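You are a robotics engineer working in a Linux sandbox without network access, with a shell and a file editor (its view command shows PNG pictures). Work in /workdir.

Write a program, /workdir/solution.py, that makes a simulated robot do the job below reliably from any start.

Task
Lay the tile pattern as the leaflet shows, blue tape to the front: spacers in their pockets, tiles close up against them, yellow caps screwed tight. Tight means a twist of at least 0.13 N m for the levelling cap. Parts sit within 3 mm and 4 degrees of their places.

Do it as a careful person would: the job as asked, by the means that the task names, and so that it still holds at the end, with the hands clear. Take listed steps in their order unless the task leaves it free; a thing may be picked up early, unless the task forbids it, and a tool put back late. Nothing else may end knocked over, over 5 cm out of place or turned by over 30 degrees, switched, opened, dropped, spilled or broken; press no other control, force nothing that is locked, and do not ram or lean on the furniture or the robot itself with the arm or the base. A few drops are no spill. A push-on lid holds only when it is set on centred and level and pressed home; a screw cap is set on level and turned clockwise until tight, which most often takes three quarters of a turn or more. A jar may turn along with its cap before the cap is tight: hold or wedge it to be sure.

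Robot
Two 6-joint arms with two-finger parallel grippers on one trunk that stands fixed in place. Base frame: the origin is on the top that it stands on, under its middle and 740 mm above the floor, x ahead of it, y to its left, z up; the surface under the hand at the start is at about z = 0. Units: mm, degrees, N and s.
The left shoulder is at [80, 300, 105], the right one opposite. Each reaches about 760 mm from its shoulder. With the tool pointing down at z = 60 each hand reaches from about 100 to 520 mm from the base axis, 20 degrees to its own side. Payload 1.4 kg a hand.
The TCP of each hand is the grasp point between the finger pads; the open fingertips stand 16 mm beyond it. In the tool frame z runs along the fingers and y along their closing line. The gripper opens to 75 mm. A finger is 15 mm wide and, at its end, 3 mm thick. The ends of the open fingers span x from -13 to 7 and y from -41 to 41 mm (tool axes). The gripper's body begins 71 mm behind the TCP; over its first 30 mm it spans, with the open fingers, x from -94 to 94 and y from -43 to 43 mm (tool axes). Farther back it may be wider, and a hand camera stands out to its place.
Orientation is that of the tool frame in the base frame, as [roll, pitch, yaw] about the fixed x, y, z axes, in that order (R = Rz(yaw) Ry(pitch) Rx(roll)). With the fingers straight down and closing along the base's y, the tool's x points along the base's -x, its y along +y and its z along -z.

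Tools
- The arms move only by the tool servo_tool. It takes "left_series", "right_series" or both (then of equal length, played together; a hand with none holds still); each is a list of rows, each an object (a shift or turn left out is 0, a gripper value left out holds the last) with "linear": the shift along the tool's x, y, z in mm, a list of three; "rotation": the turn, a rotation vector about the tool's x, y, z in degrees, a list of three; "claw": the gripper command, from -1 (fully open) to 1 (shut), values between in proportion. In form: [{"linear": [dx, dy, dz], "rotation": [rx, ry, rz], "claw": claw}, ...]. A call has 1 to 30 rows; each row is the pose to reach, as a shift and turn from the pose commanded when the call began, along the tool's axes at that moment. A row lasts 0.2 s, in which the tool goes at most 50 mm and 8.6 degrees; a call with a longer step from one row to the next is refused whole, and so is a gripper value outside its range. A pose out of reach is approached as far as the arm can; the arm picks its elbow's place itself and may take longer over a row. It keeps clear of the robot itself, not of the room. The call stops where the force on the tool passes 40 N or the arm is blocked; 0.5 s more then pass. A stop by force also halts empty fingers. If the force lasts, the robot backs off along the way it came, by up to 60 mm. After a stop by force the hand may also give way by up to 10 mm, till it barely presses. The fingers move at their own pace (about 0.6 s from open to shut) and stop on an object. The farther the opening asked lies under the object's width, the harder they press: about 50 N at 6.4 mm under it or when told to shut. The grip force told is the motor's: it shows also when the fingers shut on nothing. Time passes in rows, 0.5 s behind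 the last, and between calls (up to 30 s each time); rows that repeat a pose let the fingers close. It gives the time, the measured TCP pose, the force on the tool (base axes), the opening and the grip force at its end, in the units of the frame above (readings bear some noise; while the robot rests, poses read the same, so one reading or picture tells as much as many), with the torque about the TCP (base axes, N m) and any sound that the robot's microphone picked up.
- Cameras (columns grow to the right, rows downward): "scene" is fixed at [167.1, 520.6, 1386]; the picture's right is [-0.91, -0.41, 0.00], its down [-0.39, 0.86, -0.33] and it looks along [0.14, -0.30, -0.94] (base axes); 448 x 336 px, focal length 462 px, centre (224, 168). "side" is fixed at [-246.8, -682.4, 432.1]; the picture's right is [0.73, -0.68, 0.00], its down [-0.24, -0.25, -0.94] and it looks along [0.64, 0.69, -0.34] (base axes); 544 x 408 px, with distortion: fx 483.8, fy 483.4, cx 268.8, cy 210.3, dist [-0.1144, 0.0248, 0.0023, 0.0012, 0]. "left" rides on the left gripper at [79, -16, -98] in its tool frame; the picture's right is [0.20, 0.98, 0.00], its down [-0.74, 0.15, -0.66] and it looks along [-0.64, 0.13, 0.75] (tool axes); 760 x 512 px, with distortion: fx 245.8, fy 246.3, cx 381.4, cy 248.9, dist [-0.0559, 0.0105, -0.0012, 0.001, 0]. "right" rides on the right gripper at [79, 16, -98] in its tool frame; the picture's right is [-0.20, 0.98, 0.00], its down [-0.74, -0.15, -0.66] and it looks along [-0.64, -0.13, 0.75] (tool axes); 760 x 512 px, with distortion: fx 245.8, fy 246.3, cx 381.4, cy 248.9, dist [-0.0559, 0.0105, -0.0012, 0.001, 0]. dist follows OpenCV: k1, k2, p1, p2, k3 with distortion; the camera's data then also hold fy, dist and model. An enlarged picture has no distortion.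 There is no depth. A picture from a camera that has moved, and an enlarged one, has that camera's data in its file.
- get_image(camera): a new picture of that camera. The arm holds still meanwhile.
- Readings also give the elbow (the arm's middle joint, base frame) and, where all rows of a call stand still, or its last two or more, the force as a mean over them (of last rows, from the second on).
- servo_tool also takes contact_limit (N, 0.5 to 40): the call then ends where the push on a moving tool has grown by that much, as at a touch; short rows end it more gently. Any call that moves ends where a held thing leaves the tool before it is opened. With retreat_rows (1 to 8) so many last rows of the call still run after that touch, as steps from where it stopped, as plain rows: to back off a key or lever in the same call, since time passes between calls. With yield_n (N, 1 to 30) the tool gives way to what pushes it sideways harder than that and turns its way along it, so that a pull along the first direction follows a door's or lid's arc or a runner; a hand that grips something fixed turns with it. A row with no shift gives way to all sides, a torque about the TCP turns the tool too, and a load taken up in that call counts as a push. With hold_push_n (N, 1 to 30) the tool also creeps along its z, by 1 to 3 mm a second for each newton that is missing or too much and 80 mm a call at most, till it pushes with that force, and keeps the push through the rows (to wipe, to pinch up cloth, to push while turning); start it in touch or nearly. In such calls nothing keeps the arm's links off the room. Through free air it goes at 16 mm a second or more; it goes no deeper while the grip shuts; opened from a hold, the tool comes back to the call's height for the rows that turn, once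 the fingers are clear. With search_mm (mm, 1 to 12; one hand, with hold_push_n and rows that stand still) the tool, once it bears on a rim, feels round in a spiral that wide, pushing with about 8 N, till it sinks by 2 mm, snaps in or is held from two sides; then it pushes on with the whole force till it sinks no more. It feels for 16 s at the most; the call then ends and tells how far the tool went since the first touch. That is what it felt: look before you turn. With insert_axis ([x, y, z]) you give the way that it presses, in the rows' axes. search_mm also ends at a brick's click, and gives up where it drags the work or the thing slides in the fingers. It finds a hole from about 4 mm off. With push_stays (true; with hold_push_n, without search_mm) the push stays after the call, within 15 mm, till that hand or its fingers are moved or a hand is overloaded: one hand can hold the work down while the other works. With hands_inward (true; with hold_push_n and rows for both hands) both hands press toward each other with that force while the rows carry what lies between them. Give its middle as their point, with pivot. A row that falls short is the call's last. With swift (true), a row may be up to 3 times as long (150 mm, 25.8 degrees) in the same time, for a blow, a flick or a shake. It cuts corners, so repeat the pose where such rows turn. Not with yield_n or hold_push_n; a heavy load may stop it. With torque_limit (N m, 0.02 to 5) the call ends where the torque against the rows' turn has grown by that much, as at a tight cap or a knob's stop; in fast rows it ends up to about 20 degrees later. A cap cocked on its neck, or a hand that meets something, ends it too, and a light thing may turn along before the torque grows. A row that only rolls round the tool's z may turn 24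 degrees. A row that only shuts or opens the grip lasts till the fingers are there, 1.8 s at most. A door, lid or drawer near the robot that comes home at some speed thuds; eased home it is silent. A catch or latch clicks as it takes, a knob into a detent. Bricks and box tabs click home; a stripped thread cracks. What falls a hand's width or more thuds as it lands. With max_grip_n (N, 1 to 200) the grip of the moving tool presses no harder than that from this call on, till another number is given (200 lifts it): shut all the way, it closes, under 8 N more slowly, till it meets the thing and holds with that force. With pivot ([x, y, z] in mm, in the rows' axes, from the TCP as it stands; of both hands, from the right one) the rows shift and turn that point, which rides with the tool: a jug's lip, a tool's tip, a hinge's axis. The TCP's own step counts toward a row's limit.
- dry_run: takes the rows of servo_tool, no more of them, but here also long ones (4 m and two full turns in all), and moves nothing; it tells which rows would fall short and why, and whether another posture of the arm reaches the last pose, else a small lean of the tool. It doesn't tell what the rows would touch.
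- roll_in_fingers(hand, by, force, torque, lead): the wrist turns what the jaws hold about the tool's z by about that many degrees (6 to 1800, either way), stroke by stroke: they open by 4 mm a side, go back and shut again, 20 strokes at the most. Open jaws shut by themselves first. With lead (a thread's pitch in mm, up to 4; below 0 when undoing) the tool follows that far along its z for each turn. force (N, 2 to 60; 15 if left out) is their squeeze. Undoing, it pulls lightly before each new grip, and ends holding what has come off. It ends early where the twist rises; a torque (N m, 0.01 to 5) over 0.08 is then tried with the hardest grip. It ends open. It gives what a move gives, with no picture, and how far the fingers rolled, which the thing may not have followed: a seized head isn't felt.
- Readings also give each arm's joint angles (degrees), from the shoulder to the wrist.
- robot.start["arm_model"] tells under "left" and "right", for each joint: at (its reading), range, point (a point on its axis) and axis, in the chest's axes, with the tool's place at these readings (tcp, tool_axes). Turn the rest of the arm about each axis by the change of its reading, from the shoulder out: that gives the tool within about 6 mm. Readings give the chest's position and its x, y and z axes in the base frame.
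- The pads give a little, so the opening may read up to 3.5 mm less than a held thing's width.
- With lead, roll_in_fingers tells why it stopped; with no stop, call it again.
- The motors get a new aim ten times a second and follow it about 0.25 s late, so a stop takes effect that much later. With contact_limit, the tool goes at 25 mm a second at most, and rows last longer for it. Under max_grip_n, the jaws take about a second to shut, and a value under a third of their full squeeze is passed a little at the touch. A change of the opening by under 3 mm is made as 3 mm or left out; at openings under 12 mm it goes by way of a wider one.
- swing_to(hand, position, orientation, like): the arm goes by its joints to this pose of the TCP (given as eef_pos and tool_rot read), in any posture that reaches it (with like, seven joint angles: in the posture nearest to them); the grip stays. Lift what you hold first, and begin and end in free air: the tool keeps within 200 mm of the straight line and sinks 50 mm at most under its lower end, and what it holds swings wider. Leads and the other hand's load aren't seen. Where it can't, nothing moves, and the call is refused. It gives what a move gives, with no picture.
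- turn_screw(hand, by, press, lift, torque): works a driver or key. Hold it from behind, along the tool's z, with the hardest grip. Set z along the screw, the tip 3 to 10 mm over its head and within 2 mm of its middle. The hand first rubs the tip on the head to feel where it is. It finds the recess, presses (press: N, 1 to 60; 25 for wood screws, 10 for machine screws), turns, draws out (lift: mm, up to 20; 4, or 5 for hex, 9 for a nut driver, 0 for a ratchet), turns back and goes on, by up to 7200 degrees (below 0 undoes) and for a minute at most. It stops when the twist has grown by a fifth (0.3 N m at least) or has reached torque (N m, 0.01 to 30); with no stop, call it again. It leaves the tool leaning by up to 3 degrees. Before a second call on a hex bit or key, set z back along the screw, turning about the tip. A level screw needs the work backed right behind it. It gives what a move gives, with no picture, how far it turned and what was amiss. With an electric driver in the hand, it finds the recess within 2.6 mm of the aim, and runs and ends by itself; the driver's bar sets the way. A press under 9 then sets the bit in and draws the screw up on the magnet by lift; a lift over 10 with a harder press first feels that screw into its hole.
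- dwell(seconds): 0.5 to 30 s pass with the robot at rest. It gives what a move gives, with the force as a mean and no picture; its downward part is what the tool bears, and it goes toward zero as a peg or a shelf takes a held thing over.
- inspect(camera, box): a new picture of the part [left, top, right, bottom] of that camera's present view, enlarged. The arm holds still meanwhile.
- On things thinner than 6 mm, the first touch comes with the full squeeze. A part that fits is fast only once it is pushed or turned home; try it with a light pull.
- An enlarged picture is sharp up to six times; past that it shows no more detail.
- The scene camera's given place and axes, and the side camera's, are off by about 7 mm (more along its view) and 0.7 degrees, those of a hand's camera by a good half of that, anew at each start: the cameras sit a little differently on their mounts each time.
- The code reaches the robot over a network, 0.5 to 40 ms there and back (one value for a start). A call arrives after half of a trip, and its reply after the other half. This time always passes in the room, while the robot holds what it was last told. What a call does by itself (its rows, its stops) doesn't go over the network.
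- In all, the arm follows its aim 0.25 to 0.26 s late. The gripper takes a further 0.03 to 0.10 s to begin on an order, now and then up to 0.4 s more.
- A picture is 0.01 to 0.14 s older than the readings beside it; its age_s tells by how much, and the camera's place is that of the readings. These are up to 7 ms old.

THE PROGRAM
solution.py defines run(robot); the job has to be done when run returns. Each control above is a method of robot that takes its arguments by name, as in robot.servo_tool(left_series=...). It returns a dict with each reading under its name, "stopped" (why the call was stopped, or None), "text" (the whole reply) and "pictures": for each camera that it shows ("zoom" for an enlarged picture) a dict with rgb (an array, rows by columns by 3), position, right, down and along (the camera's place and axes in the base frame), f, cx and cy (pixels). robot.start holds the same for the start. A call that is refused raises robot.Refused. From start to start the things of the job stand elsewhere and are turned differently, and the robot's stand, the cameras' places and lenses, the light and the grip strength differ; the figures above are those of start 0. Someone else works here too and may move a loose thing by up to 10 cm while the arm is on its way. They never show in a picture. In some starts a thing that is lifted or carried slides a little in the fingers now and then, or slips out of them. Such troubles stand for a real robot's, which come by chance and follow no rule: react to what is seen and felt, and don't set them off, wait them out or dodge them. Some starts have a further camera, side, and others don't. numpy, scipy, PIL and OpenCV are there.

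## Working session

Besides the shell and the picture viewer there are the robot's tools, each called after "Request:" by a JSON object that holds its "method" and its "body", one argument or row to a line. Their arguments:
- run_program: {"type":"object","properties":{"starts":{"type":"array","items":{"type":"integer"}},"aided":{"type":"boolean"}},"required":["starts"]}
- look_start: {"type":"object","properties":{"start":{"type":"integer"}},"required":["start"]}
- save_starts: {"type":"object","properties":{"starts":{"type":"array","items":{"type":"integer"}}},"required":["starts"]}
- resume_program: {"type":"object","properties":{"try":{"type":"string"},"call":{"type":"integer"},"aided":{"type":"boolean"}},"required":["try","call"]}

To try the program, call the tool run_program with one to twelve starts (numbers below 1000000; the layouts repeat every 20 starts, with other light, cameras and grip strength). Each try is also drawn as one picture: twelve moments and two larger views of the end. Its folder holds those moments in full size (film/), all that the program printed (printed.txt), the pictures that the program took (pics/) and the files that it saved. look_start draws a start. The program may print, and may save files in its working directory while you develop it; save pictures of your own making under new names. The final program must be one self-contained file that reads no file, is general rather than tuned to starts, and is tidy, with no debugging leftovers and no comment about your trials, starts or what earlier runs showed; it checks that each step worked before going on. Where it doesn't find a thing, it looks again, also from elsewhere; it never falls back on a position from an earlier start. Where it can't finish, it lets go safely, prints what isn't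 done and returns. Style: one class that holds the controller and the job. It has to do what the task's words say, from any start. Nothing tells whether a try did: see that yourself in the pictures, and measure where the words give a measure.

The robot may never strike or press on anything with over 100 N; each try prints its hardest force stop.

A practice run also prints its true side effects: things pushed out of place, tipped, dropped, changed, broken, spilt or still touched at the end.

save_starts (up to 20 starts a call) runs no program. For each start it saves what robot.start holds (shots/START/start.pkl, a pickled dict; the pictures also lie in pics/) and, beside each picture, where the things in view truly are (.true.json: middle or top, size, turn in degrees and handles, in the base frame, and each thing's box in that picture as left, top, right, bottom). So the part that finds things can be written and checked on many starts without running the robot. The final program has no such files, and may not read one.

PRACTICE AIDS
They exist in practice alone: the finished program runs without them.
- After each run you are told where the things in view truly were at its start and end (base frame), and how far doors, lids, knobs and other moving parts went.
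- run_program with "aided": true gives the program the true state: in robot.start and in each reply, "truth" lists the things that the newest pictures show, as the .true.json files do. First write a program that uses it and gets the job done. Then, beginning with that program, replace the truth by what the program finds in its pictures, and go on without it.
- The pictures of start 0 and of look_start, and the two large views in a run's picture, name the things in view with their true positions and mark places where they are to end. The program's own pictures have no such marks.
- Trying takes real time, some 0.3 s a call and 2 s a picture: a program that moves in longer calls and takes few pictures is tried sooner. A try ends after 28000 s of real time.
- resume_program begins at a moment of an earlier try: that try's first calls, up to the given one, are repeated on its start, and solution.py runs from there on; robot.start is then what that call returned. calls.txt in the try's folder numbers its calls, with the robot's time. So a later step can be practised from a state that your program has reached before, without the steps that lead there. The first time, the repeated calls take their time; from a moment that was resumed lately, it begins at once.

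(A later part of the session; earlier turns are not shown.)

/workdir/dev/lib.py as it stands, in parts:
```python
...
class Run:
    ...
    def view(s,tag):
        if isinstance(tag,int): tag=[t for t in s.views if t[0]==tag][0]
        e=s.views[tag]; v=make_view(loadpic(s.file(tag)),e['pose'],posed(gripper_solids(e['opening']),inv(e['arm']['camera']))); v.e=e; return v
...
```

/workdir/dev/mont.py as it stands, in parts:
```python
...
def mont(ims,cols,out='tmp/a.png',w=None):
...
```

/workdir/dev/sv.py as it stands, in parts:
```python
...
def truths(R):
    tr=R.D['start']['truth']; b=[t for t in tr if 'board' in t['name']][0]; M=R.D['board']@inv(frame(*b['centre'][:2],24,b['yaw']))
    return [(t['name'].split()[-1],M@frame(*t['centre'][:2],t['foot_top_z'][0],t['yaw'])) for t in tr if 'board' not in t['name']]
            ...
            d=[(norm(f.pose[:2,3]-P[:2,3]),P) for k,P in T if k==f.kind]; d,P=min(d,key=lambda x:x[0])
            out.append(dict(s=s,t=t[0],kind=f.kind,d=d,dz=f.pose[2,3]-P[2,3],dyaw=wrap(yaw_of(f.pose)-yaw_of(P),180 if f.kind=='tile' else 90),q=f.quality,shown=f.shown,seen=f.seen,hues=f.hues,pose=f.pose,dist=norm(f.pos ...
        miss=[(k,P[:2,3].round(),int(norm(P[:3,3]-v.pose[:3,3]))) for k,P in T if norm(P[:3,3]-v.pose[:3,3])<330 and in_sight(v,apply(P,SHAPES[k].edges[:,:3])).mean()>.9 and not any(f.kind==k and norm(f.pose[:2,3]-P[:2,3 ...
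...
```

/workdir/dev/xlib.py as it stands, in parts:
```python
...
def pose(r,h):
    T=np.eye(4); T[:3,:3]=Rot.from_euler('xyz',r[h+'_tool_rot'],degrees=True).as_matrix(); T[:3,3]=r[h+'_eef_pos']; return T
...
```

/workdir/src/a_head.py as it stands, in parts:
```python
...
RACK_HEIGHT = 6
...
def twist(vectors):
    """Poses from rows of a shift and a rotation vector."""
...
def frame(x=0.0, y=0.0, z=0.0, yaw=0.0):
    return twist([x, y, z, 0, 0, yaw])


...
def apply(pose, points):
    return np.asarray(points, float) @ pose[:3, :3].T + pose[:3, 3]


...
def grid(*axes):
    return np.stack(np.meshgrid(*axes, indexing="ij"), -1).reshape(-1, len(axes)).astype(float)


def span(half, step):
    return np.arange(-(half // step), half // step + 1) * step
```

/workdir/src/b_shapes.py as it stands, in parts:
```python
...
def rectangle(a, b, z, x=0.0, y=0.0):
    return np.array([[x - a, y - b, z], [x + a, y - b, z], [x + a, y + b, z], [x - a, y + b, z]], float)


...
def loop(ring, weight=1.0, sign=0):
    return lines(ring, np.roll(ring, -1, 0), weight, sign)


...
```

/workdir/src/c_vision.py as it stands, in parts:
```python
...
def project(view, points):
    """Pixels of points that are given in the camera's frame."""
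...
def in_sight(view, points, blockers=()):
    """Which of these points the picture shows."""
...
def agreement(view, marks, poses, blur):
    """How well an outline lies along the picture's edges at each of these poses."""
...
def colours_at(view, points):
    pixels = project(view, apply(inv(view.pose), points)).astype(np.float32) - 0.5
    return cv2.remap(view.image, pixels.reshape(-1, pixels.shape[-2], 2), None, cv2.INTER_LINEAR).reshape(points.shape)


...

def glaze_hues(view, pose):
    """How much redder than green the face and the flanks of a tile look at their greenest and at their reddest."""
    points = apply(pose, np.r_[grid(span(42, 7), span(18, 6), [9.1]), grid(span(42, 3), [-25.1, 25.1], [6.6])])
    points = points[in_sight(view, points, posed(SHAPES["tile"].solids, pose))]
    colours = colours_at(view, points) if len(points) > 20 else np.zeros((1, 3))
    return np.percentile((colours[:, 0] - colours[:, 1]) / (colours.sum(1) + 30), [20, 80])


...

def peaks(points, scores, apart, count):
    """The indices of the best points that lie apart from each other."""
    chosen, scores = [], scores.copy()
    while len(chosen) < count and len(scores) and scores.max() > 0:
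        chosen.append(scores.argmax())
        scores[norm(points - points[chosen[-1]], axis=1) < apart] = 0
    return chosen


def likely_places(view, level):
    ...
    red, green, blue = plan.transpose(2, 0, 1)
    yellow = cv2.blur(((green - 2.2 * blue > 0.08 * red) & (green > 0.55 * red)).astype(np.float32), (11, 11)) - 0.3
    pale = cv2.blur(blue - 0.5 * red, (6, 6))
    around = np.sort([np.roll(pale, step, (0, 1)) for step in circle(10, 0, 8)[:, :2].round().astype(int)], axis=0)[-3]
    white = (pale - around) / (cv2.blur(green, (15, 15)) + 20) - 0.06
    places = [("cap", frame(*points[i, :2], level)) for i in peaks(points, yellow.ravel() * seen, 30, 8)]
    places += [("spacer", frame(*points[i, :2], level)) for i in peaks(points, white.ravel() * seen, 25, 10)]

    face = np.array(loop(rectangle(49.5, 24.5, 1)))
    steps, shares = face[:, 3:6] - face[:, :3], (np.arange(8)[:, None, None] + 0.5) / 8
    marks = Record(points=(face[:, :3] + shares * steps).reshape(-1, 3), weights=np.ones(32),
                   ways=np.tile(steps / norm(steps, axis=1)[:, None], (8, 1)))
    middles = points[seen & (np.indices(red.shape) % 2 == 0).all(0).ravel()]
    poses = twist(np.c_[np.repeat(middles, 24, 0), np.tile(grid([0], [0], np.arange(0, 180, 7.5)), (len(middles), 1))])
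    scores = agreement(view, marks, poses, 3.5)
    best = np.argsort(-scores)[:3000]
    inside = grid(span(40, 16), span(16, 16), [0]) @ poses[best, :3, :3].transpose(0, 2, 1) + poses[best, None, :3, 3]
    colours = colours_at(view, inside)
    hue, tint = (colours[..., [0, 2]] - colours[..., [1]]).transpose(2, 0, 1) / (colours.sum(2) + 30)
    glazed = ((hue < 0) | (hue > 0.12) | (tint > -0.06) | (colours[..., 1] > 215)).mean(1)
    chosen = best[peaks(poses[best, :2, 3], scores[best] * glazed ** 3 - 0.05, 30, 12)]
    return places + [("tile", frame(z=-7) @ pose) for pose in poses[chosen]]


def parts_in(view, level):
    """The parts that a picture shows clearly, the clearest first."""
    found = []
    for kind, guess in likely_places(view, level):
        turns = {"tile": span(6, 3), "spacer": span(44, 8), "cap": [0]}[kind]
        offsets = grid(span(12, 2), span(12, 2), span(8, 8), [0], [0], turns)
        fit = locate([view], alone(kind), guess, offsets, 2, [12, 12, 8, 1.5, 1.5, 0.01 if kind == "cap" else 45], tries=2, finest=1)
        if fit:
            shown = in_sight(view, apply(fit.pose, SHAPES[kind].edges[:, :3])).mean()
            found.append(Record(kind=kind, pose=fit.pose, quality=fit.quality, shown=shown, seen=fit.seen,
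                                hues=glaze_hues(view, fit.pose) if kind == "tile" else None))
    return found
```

```bash
cd /workdir; python3 - <<'EOF'
s=open('/workdir/src/c_vision.py').read()
a=s.index('def glaze_hues'); b=s.index('def peaks')
s=s[:a]+'''def hue_of(colours):
    return (colours[..., 0] - colours[..., 1]) / (colours.sum(-1) + 30)


def is_glaze(colours):
    """Which colours are too green, too red or too pale for wood and card."""
    hue, tint = hue_of(colours), hue_of(colours[..., ::-1])
    return (hue < 0) | (hue > 0.12) | (tint > -0.06) | (colours[..., 1] > 215)


def glaze_hues(view, pose):
    """The hue of a tile at its greenest and at its reddest; None unless it stands out from its ground on all sides."""
    face = apply(pose, grid(span(42, 7), span(18, 6), [9]))
    face = face[in_sight(view, face)]
    if len(face) < 40 or is_glaze(colours_at(view, face)).mean() < 0.85:
        return None
    for side in (grid(span(40, 8), [25], [9]), grid([50], span(16, 4), [9])):
        outward = (side == side[0]).all(0) * [1, 1, 0]
        for half in (pose, pose @ frame(yaw=180)):
            inner, outer = apply(half, side - 4 * outward), apply(half, side + 4 * outward)
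            seen = in_sight(view, inner) & in_sight(view, outer)
            if seen.sum() < 4 or np.median(norm(colours_at(view, inner) - colours_at(view, outer), axis=1)[seen]) < 18:
                return None
    return np.percentile(hue_of(colours_at(view, face)), [15, 85])


def glaze_of(hues):
    return "green" if hues[0] < -0.035 else "red" if hues[1] > 0.07 else "cream"


'''+s[b:]
a=s.index('    colours = colours_at(view, inside)'); b=s.index('    chosen = best[')
s=s[:a]+'    glazed = is_glaze(colours_at(view, inside)).mean(1)\n'+s[b:]
s=s.replace("scores[best] * glazed ** 3 - 0.05, 30, 12)]","scores[best] * glazed ** 3 - 0.05, 18, 20)]")
open('/workdir/src/c_vision.py','w').write(s)
EOF
cat > dev/sv2.py <<'EOF'
from sv import *
O=pickle.load(open('tmp/sv1.pkl','rb'))+pickle.load(open('tmp/sv9.pkl','rb'))
col={}
for s in(1,3,5,7,9,13,15):
    T=[P for k,P in truths(Run(f'008_start{s}')) if k=='tile']; T.sort(key=lambda P:P[1,3]); 
    col[s]=[(P,c) for i,cs in enumerate(('GCC','GRG','RRC')) for P,c in zip(sorted(T[3*i:3*i+3],key=lambda P:P[0,3]),cs)]
k='tile'
A=[o for o in O if o['kind']==k and o['hues'] is not None]
good=[o for o in A if o['d']<12 and abs(o['dyaw'])<8]; bad=[o for o in A if not(o['d']<12 and abs(o['dyaw'])<8)]
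print(len(good),len(bad),np.percentile([o['q'] for o in good],[0,5,25,50]))
for o in sorted(bad,key=lambda o:-o['q'])[:14]: print('  bad',o['s'],o['t'],'q%.2f sh%.2f n%d d%.0f z%.0f dyaw%.0f'%(o['q'],o['shown'],o['seen'],o['d'],o['z'],o['dyaw']),o['pose'][:2,3].round())
for c in 'GRC':
    H=np.array([o['hues'] for o in good if min(col[o['s']],key=lambda x:norm(x[0][:2,3]-o['pose'][:2,3]))[1]==c]); print(c,np.percentile(H[:,0],[0,50,90,95,100]).round(3),np.percentile(H[:,1],[0,5,10,50,100]).round(3))
for s in col: print(s,[len({o['t'] for o in good if o['s']==s and norm(o['pose'][:2,3]-P[:2,3])<12}) for P,c in col[s]])
for o in O:
    if o['kind']=='tile' and o['hues'] is None and o['d']<8 and abs(o['dyaw'])<3 and o['shown']>.9: print('rejected',o['s'],o['t'],'q%.2f d%.0f'%(o['q'],o['d']),o['pose'][:2,3].round())
EOF
export OMP_NUM_THREADS=1; (python3 dev/sv.py 1 3 5 7 > tmp/o1 2>&1 &  python3 dev/sv.py 9 13 15 >tmp/o2 2>&1; wait); cat tmp/o1 tmp/o2 | grep -v 'missed \[\]'; python3 dev/sv2.py
```

```text
1 (27, 'left') 30 1.9s missed [('tile', array([364., 323.]), 296)]
3 (21, 'left') 30 1.8s missed [('tile', array([250., 504.]), 283)]
3 (27, 'left') 30 1.6s missed [('tile', array([250., 504.]), 233)]
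5 (26, 'left') 30 1.8s missed [('tile', array([367., 425.]), 310)]
5 (54, 'right') 36 1.9s missed [('tile', array([ 371., -215.]), 220)]
7 (58, 'right') 34 1.8s missed [('spacer', array([ 250., -310.]), 231)]
209 44 [0.3  0.44 0.55 0.6 ]
  bad 9 51 q0.55 sh0.75 n253 d13 z13 dyaw2 [ 409. -318.]
  bad 1 53 q0.55 sh1.00 n211 d15 z10 dyaw-0 [ 359. -327.]
  bad 9 53 q0.54 sh1.00 n195 d13 z9 dyaw2 [ 407. -316.]
  bad 7 28 q0.51 sh1.00 n166 d25 z11 dyaw-90 [396. 297.]
  bad 9 23 q0.51 sh1.00 n146 d29 z11 dyaw-0 [411. 229.]
  bad 15 23 q0.50 sh1.00 n141 d34 z11 dyaw-2 [471. 324.]
  bad 9 27 q0.49 sh0.75 n112 d24 z13 dyaw-1 [306. 304.]
  bad 15 25 q0.48 sh1.00 n223 d27 z11 dyaw89 [389. 479.]
  bad 15 21 q0.48 sh1.00 n159 d27 z7 dyaw89 [289. 350.]
  bad 15 27 q0.47 sh1.00 n194 d28 z12 dyaw89 [285. 480.]
  bad 7 32 q0.47 sh1.00 n218 d28 z10 dyaw-1 [371. 323.]
  bad 15 23 q0.46 sh1.00 n187 d25 z11 dyaw89 [392. 350.]
  bad 7 28 q0.45 sh1.00 n201 d27 z9 dyaw0 [371. 322.]
  bad 1 27 q0.44 sh1.00 n197 d30 z8 dyaw89 [286. 207.]
G [-0.31 -0.25 -0.06 -0.05 -0.04] [-0.29 -0.26 -0.25 -0.14 -0.01]
R [-0.    0.13  0.23  0.25  0.26] [0.01 0.01 0.03 0.21 0.28]
C [-0.01  0.    0.01  0.01  0.02] [-0.01 -0.01 -0.01  0.01  0.02]
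1 [1, 2, 0, 2, 4, 2, 3, 3, 1]
3 [2, 4, 2, 2, 2, 2, 1, 0, 2]
5 [2, 2, 1, 3, 2, 1, 3, 2, 2]
7 [1, 3, 1, 1, 2, 1, 2, 3, 2]
9 [1, 2, 3, 2, 3, 2, 2, 2, 2]
13 [0, 1, 2, 1, 3, 3, 0, 2, 1]
15 [2, 3, 2, 1, 2, 2, 2, 3, 2]
rejected 1 47 q0.61 d7 [ 364. -320.]
rejected 1 49 q0.64 d8 [ 469. -321.]
rejected 1 49 q0.65 d8 [ 469. -321.]
rejected 1 53 q0.40 d8 [ 363. -314.]
rejected 3 21 q0.59 d4 [254. 371.]
rejected 3 23 q0.61 d2 [461. 375.]
rejected 3 23 q0.45 d6 [466. 381.]
rejected 7 26 q0.51 d2 [371. 426.]
rejected 9 47 q0.44 d7 [ 210. -307.]
```

```bash
cd /workdir; cat > dev/t.py <<'EOF'
from sv import *
ims=[]
for s,t in((3,27),(5,54),(1,49),(3,21),(1,27),(3,23)):
    R=Run(f'008_start{s}'); v=R.view(t); level=R.D['board'][2,3]-12
    L=parts_in(v,level); im=np.clip(v.image[:,:,::-1],0,255).astype(np.uint8).copy()
    for f in L:
        if f.kind!='tile' or f.quality<.45: continue
        pts=project(v,apply(inv(v.pose)@f.pose,rectangle(50,25,8))).astype(np.int32)
        cv2.polylines(im,[pts],True,(255,0,255) if f.hues is not None else (255,0,0),1)
    for k,P in truths(R):
        if k=='tile' and in_sight(v,P[None,:3,3])[0]: print(s,t,P[:2,3].round(),colours_at(v,apply(P,grid([-30,0,30],[0],[9]))).round().tolist())
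    ims.append(im[:280,60:700])
mont(ims,3)
EOF
python3 dev/t.py
```

```text
3 27 [355. 506.] [[255.0, 248.0, 229.0], [255.0, 254.0, 240.0], [255.0, 242.0, 216.0]]
3 27 [462. 377.] [[246.0, 251.0, 231.0], [82.0, 168.0, 112.0], [72.0, 153.0, 99.0]]
3 27 [250. 504.] [[255.0, 186.0, 115.0], [255.0, 188.0, 118.0], [255.0, 190.0, 123.0]]
3 27 [357. 376.] [[254.0, 234.0, 209.0], [255.0, 237.0, 213.0], [255.0, 233.0, 209.0]]
3 27 [460. 507.] [[255.0, 255.0, 255.0], [255.0, 255.0, 255.0], [255.0, 255.0, 255.0]]
5 54 [ 371. -215.] [[247.0, 241.0, 213.0], [229.0, 216.0, 176.0], [212.0, 199.0, 156.0]]
5 54 [ 476. -214.] [[254.0, 251.0, 238.0], [252.0, 248.0, 232.0], [244.0, 238.0, 215.0]]
1 49 [ 370. -317.] [[169.0, 173.0, 163.0], [160.0, 163.0, 152.0], [163.0, 167.0, 158.0]]
1 49 [ 475. -316.] [[189.0, 197.0, 203.0], [188.0, 196.0, 200.0], [172.0, 176.0, 168.0]]
3 21 [355. 506.] [[154.0, 129.0, 111.0], [254.0, 223.0, 189.0], [254.0, 248.0, 222.0]]
3 21 [252. 374.] [[86.0, 179.0, 122.0], [78.0, 173.0, 116.0], [81.0, 190.0, 127.0]]
3 21 [250. 504.] [[255.0, 190.0, 119.0], [255.0, 189.0, 117.0], [255.0, 188.0, 115.0]]
3 21 [357. 376.] [[255.0, 255.0, 254.0], [255.0, 250.0, 229.0], [254.0, 254.0, 253.0]]
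3 21 [460. 507.] [[255.0, 255.0, 255.0], [255.0, 255.0, 255.0], [255.0, 255.0, 255.0]]
1 27 [260. 192.] [[68.0, 156.0, 129.0], [61.0, 153.0, 121.0], [65.0, 165.0, 129.0]]
1 27 [470. 194.] [[237.0, 243.0, 249.0], [59.0, 135.0, 104.0], [49.0, 122.0, 89.0]]
1 27 [259. 322.] [[242.0, 172.0, 129.0], [243.0, 181.0, 143.0], [243.0, 179.0, 140.0]]
1 27 [365. 193.] [[238.0, 189.0, 174.0], [242.0, 199.0, 191.0], [233.0, 167.0, 142.0]]
3 23 [355. 506.] [[255.0, 173.0, 106.0], [255.0, 173.0, 106.0], [255.0, 183.0, 113.0]]
3 23 [252. 374.] [[82.0, 153.0, 101.0], [75.0, 149.0, 98.0], [83.0, 171.0, 113.0]]
3 23 [462. 377.] [[86.0, 170.0, 115.0], [91.0, 168.0, 118.0], [142.0, 186.0, 149.0]]
3 23 [250. 504.] [[255.0, 174.0, 102.0], [255.0, 165.0, 90.0], [255.0, 160.0, 83.0]]
3 23 [357. 376.] [[252.0, 156.0, 81.0], [250.0, 155.0, 79.0], [250.0, 154.0, 78.0]]
3 23 [460. 507.] [[255.0, 254.0, 254.0], [255.0, 255.0, 254.0], [255.0, 255.0, 254.0]]
```

View /workdir/tmp/a.png

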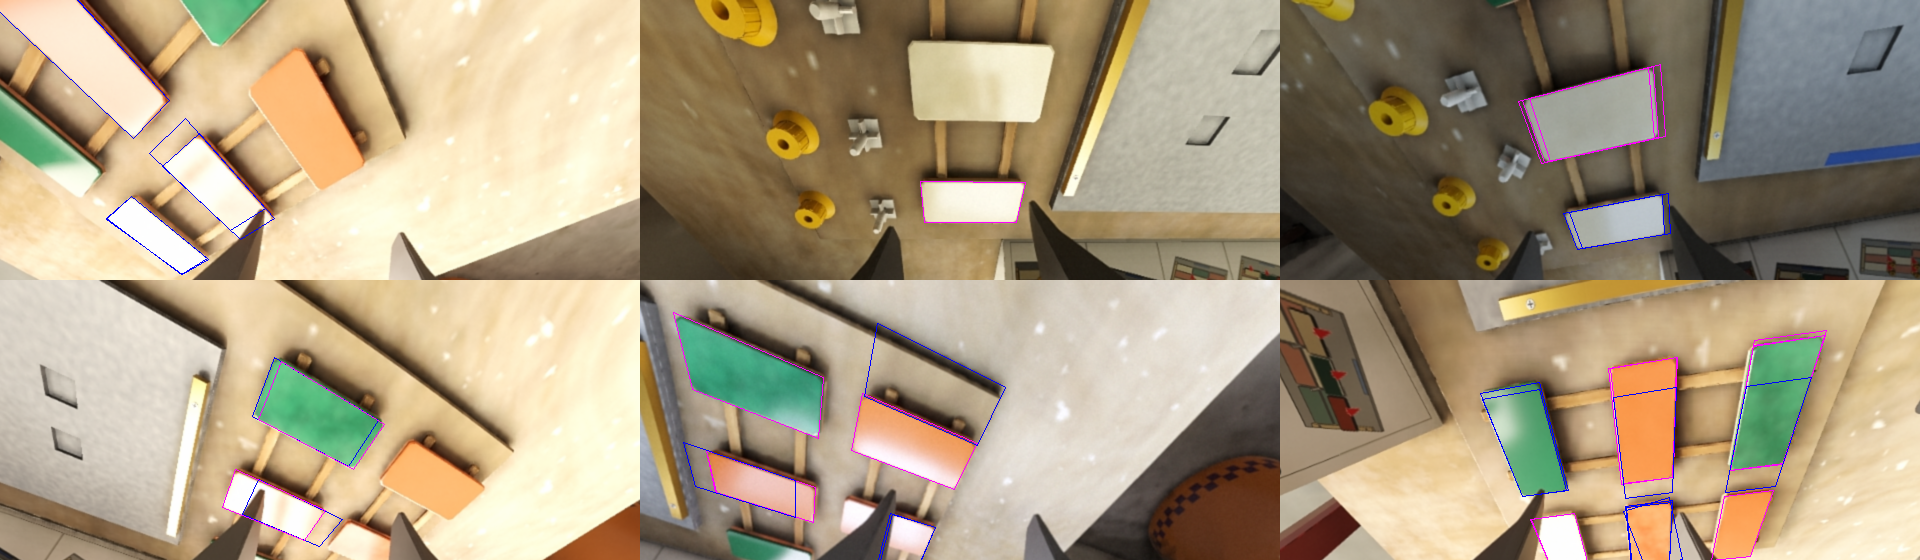

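```bash
cd /workdir; python3 - <<'EOF'
s=open('/workdir/src/c_vision.py').read()
a=s.index('def hue_of'); b=s.index('def peaks')
s=s[:a]+'''def standing_out(view, poses, gap):
    """How much tiles at these poses differ from their ground, on the side where they differ least."""
    rims = []
    for grow in (-gap, gap):
        long_sides, short_sides = grid([-1, 1], np.linspace(-38, 38, 6)), grid([-1, 1], np.linspace(-14, 14, 6))
        rims.append(np.c_[np.r_[long_sides[:, ::-1] * [1, 25 + grow], short_sides * [50 + grow, 1]], np.full(24, 8)])
    points = np.concatenate(rims) @ poses[:, :3, :3].transpose(0, 2, 1) + poses[:, None, :3, 3]
    seen = in_sight(view, points.reshape(-1, 3)).reshape(-1, 2, 4, 6).all(1)
    inner, outer = colours_at(view, points).reshape(-1, 2, 4, 6, 3).swapaxes(0, 1)
    contrast = np.where(seen, norm(inner - outer, axis=3) / (norm(inner + outer, axis=3) + 60), np.inf)
    return np.where(seen.sum(2) > 2, np.sort(contrast)[..., 1], 0).min(1)


def glaze_hues(view, pose):
    """How much redder than green a tile looks at its greenest and at its reddest."""
    face = apply(pose, grid(span(42, 7), span(18, 6), [9]))
    face = face[in_sight(view, face)]
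    colours = colours_at(view, face) if len(face) > 20 else np.zeros((1, 3))
    return np.percentile((colours[:, 0] - colours[:, 1]) / (colours.sum(1) + 30), [15, 85])


def glaze_of(hues):
    return "green" if hues[0] < -0.035 else "red" if hues[1] > 0.06 else "cream"


'''+s[b:]
a=s.index('    face = np.array(loop(rectangle(49.5'); b=s.index('def parts_in')
s=s[:a]+'''    face = np.array(loop(rectangle(49.5, 24.5, 8)))
    steps, shares = face[:, 3:6] - face[:, :3], (np.arange(8)[:, None, None] + 0.5) / 8
    marks = Record(points=(face[:, :3] + shares * steps).reshape(-1, 3), weights=np.ones(32),
                   ways=np.tile(steps / norm(steps, axis=1)[:, None], (8, 1)))
    middles = points[seen & (np.indices(red.shape) % 2 == 0).all(0).ravel()] - [0, 0, 12 - RACK_HEIGHT]
    poses = twist(np.c_[np.repeat(middles, 24, 0), np.tile(grid([0], [0], np.arange(0, 180, 7.5)), (len(middles), 1))])
    scores = agreement(view, marks, poses, 3.5)
    best = np.argsort(-scores)[:3000]
    scores = scores[best] * np.minimum(standing_out(view, poses[best], 8) / 0.08, 1)
    return places + [("tile", pose) for pose in poses[best[peaks(poses[best, :2, 3], scores - 0.05, 25, 10)]]]


'''+s[b:]
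s=s.replace("hues=glaze_hues(view, fit.pose) if kind == \"tile\" else None))","out=standing_out(view, fit.pose[None], 4)[0], hues=glaze_hues(view, fit.pose) if kind == \"tile\" else None))")
open('/workdir/src/c_vision.py','w').write(s)
EOF
sed -i 's/hues=f.hues,/hues=f.hues,out=f.out,/' dev/sv.py
sed -i "s/and o\['hues'\] is not None\]/and o['out']>.035]/; s/o\['hues'\] is None and/o['out']<=.035 and/; s/'q%.2f d%.0f'%(o\['q'\],o\['d'\])/'q%.2f d%.0f out%.3f'%(o['q'],o['d'],o['out'])/; s/,o\['pose'\]\[:2,3\].round())$/,o['pose'][:2,3].round(),'%.3f'%o['out'])/" dev/sv2.py
echo "print(np.percentile([o['out'] for o in good],[0,5,10,25,50]))" >> dev/sv2.py
export OMP_NUM_THREADS=1; (python3 dev/sv.py 1 3 5 7 > tmp/o1 2>&1 &  python3 dev/sv.py 9 13 15 >tmp/o2 2>&1; wait); cat tmp/o1 tmp/o2 | grep -v 'missed \[\]'; python3 dev/sv2.py
```

```text
1 (27, 'left') 20 1.5s missed [('tile', array([364., 323.]), 296)]
5 (26, 'left') 20 1.4s missed [('tile', array([367., 425.]), 310)]
7 (58, 'right') 24 1.5s missed [('spacer', array([ 250., -310.]), 231)]
118 45 [0.41 0.5  0.58 0.63]
  bad 5 28 q0.51 sh1.00 n128 d38 z16 dyaw85 [338. 400.] 0.084
  bad 7 54 q0.50 sh1.00 n203 d54 z22 dyaw0 [ 416. -187.] 0.136
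  bad 3 58 q0.47 sh1.00 n170 d49 z15 dyaw-0 [ 308. -131.] 0.111
  bad 15 21 q0.47 sh1.00 n160 d27 z8 dyaw89 [288. 350.] 0.040
  bad 5 28 q0.46 sh1.00 n103 d29 z6 dyaw-84 [389. 406.] 0.040
  bad 5 26 q0.45 sh1.00 n168 d26 z3 dyaw-1 [262. 321.] 0.116
  bad 9 49 q0.44 sh1.00 n175 d51 z8 dyaw1 [ 362. -296.] 0.053
  bad 9 47 q0.43 sh1.00 n164 d50 z8 dyaw0 [ 257. -299.] 0.046
  bad 15 49 q0.43 sh1.00 n184 d53 z15 dyaw1 [ 428. -128.] 0.045
  bad 1 21 q0.43 sh1.00 n148 d54 z7 dyaw-0 [311. 175.] 0.039
  bad 9 23 q0.42 sh1.00 n163 d34 z20 dyaw-89 [380. 208.] 0.066
  bad 9 27 q0.41 sh1.00 n170 d52 z12 dyaw-0 [254. 192.] 0.036
  bad 7 52 q0.40 sh0.88 n152 d49 z16 dyaw-0 [ 311. -197.] 0.096
  bad 7 52 q0.40 sh1.00 n157 d53 z15 dyaw0 [ 311. -241.] 0.038
G [-0.31 -0.27 -0.06 -0.05 -0.04] [-0.29 -0.26 -0.25 -0.14 -0.01]
R [-0.    0.13  0.21  0.23  0.26] [0.01 0.01 0.03 0.2  0.28]
C [-0.01  0.    0.01  0.01  0.02] [-0.01 -0.01 -0.01  0.    0.02]
1 [1, 2, 0, 2, 4, 2, 2, 3, 1]
3 [2, 4, 2, 1, 2, 1, 3, 1, 2]
5 [1, 3, 1, 2, 2, 1, 3, 2, 2]
7 [1, 3, 1, 1, 2, 1, 2, 3, 2]
9 [1, 2, 3, 2, 3, 2, 2, 2, 2]
13 [0, 1, 2, 1, 3, 3, 0, 2, 1]
15 [2, 3, 2, 1, 2, 2, 2, 3, 1]
rejected 1 27 q0.32 d7 out0.013 [254. 327.] 0.013
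rejected 1 47 q0.62 d7 out0.000 [ 364. -320.] 0.000
rejected 1 49 q0.64 d8 out0.000 [ 469. -321.] 0.000
rejected 3 21 q0.58 d4 out0.018 [254. 371.] 0.018
rejected 3 23 q0.61 d2 out0.000 [461. 375.] 0.000
rejected 7 26 q0.52 d2 out0.000 [370. 426.] 0.000
rejected 15 23 q0.47 d8 out0.000 [470. 481.] 0.000
[0.04 0.06 0.07 0.1  0.13]
```

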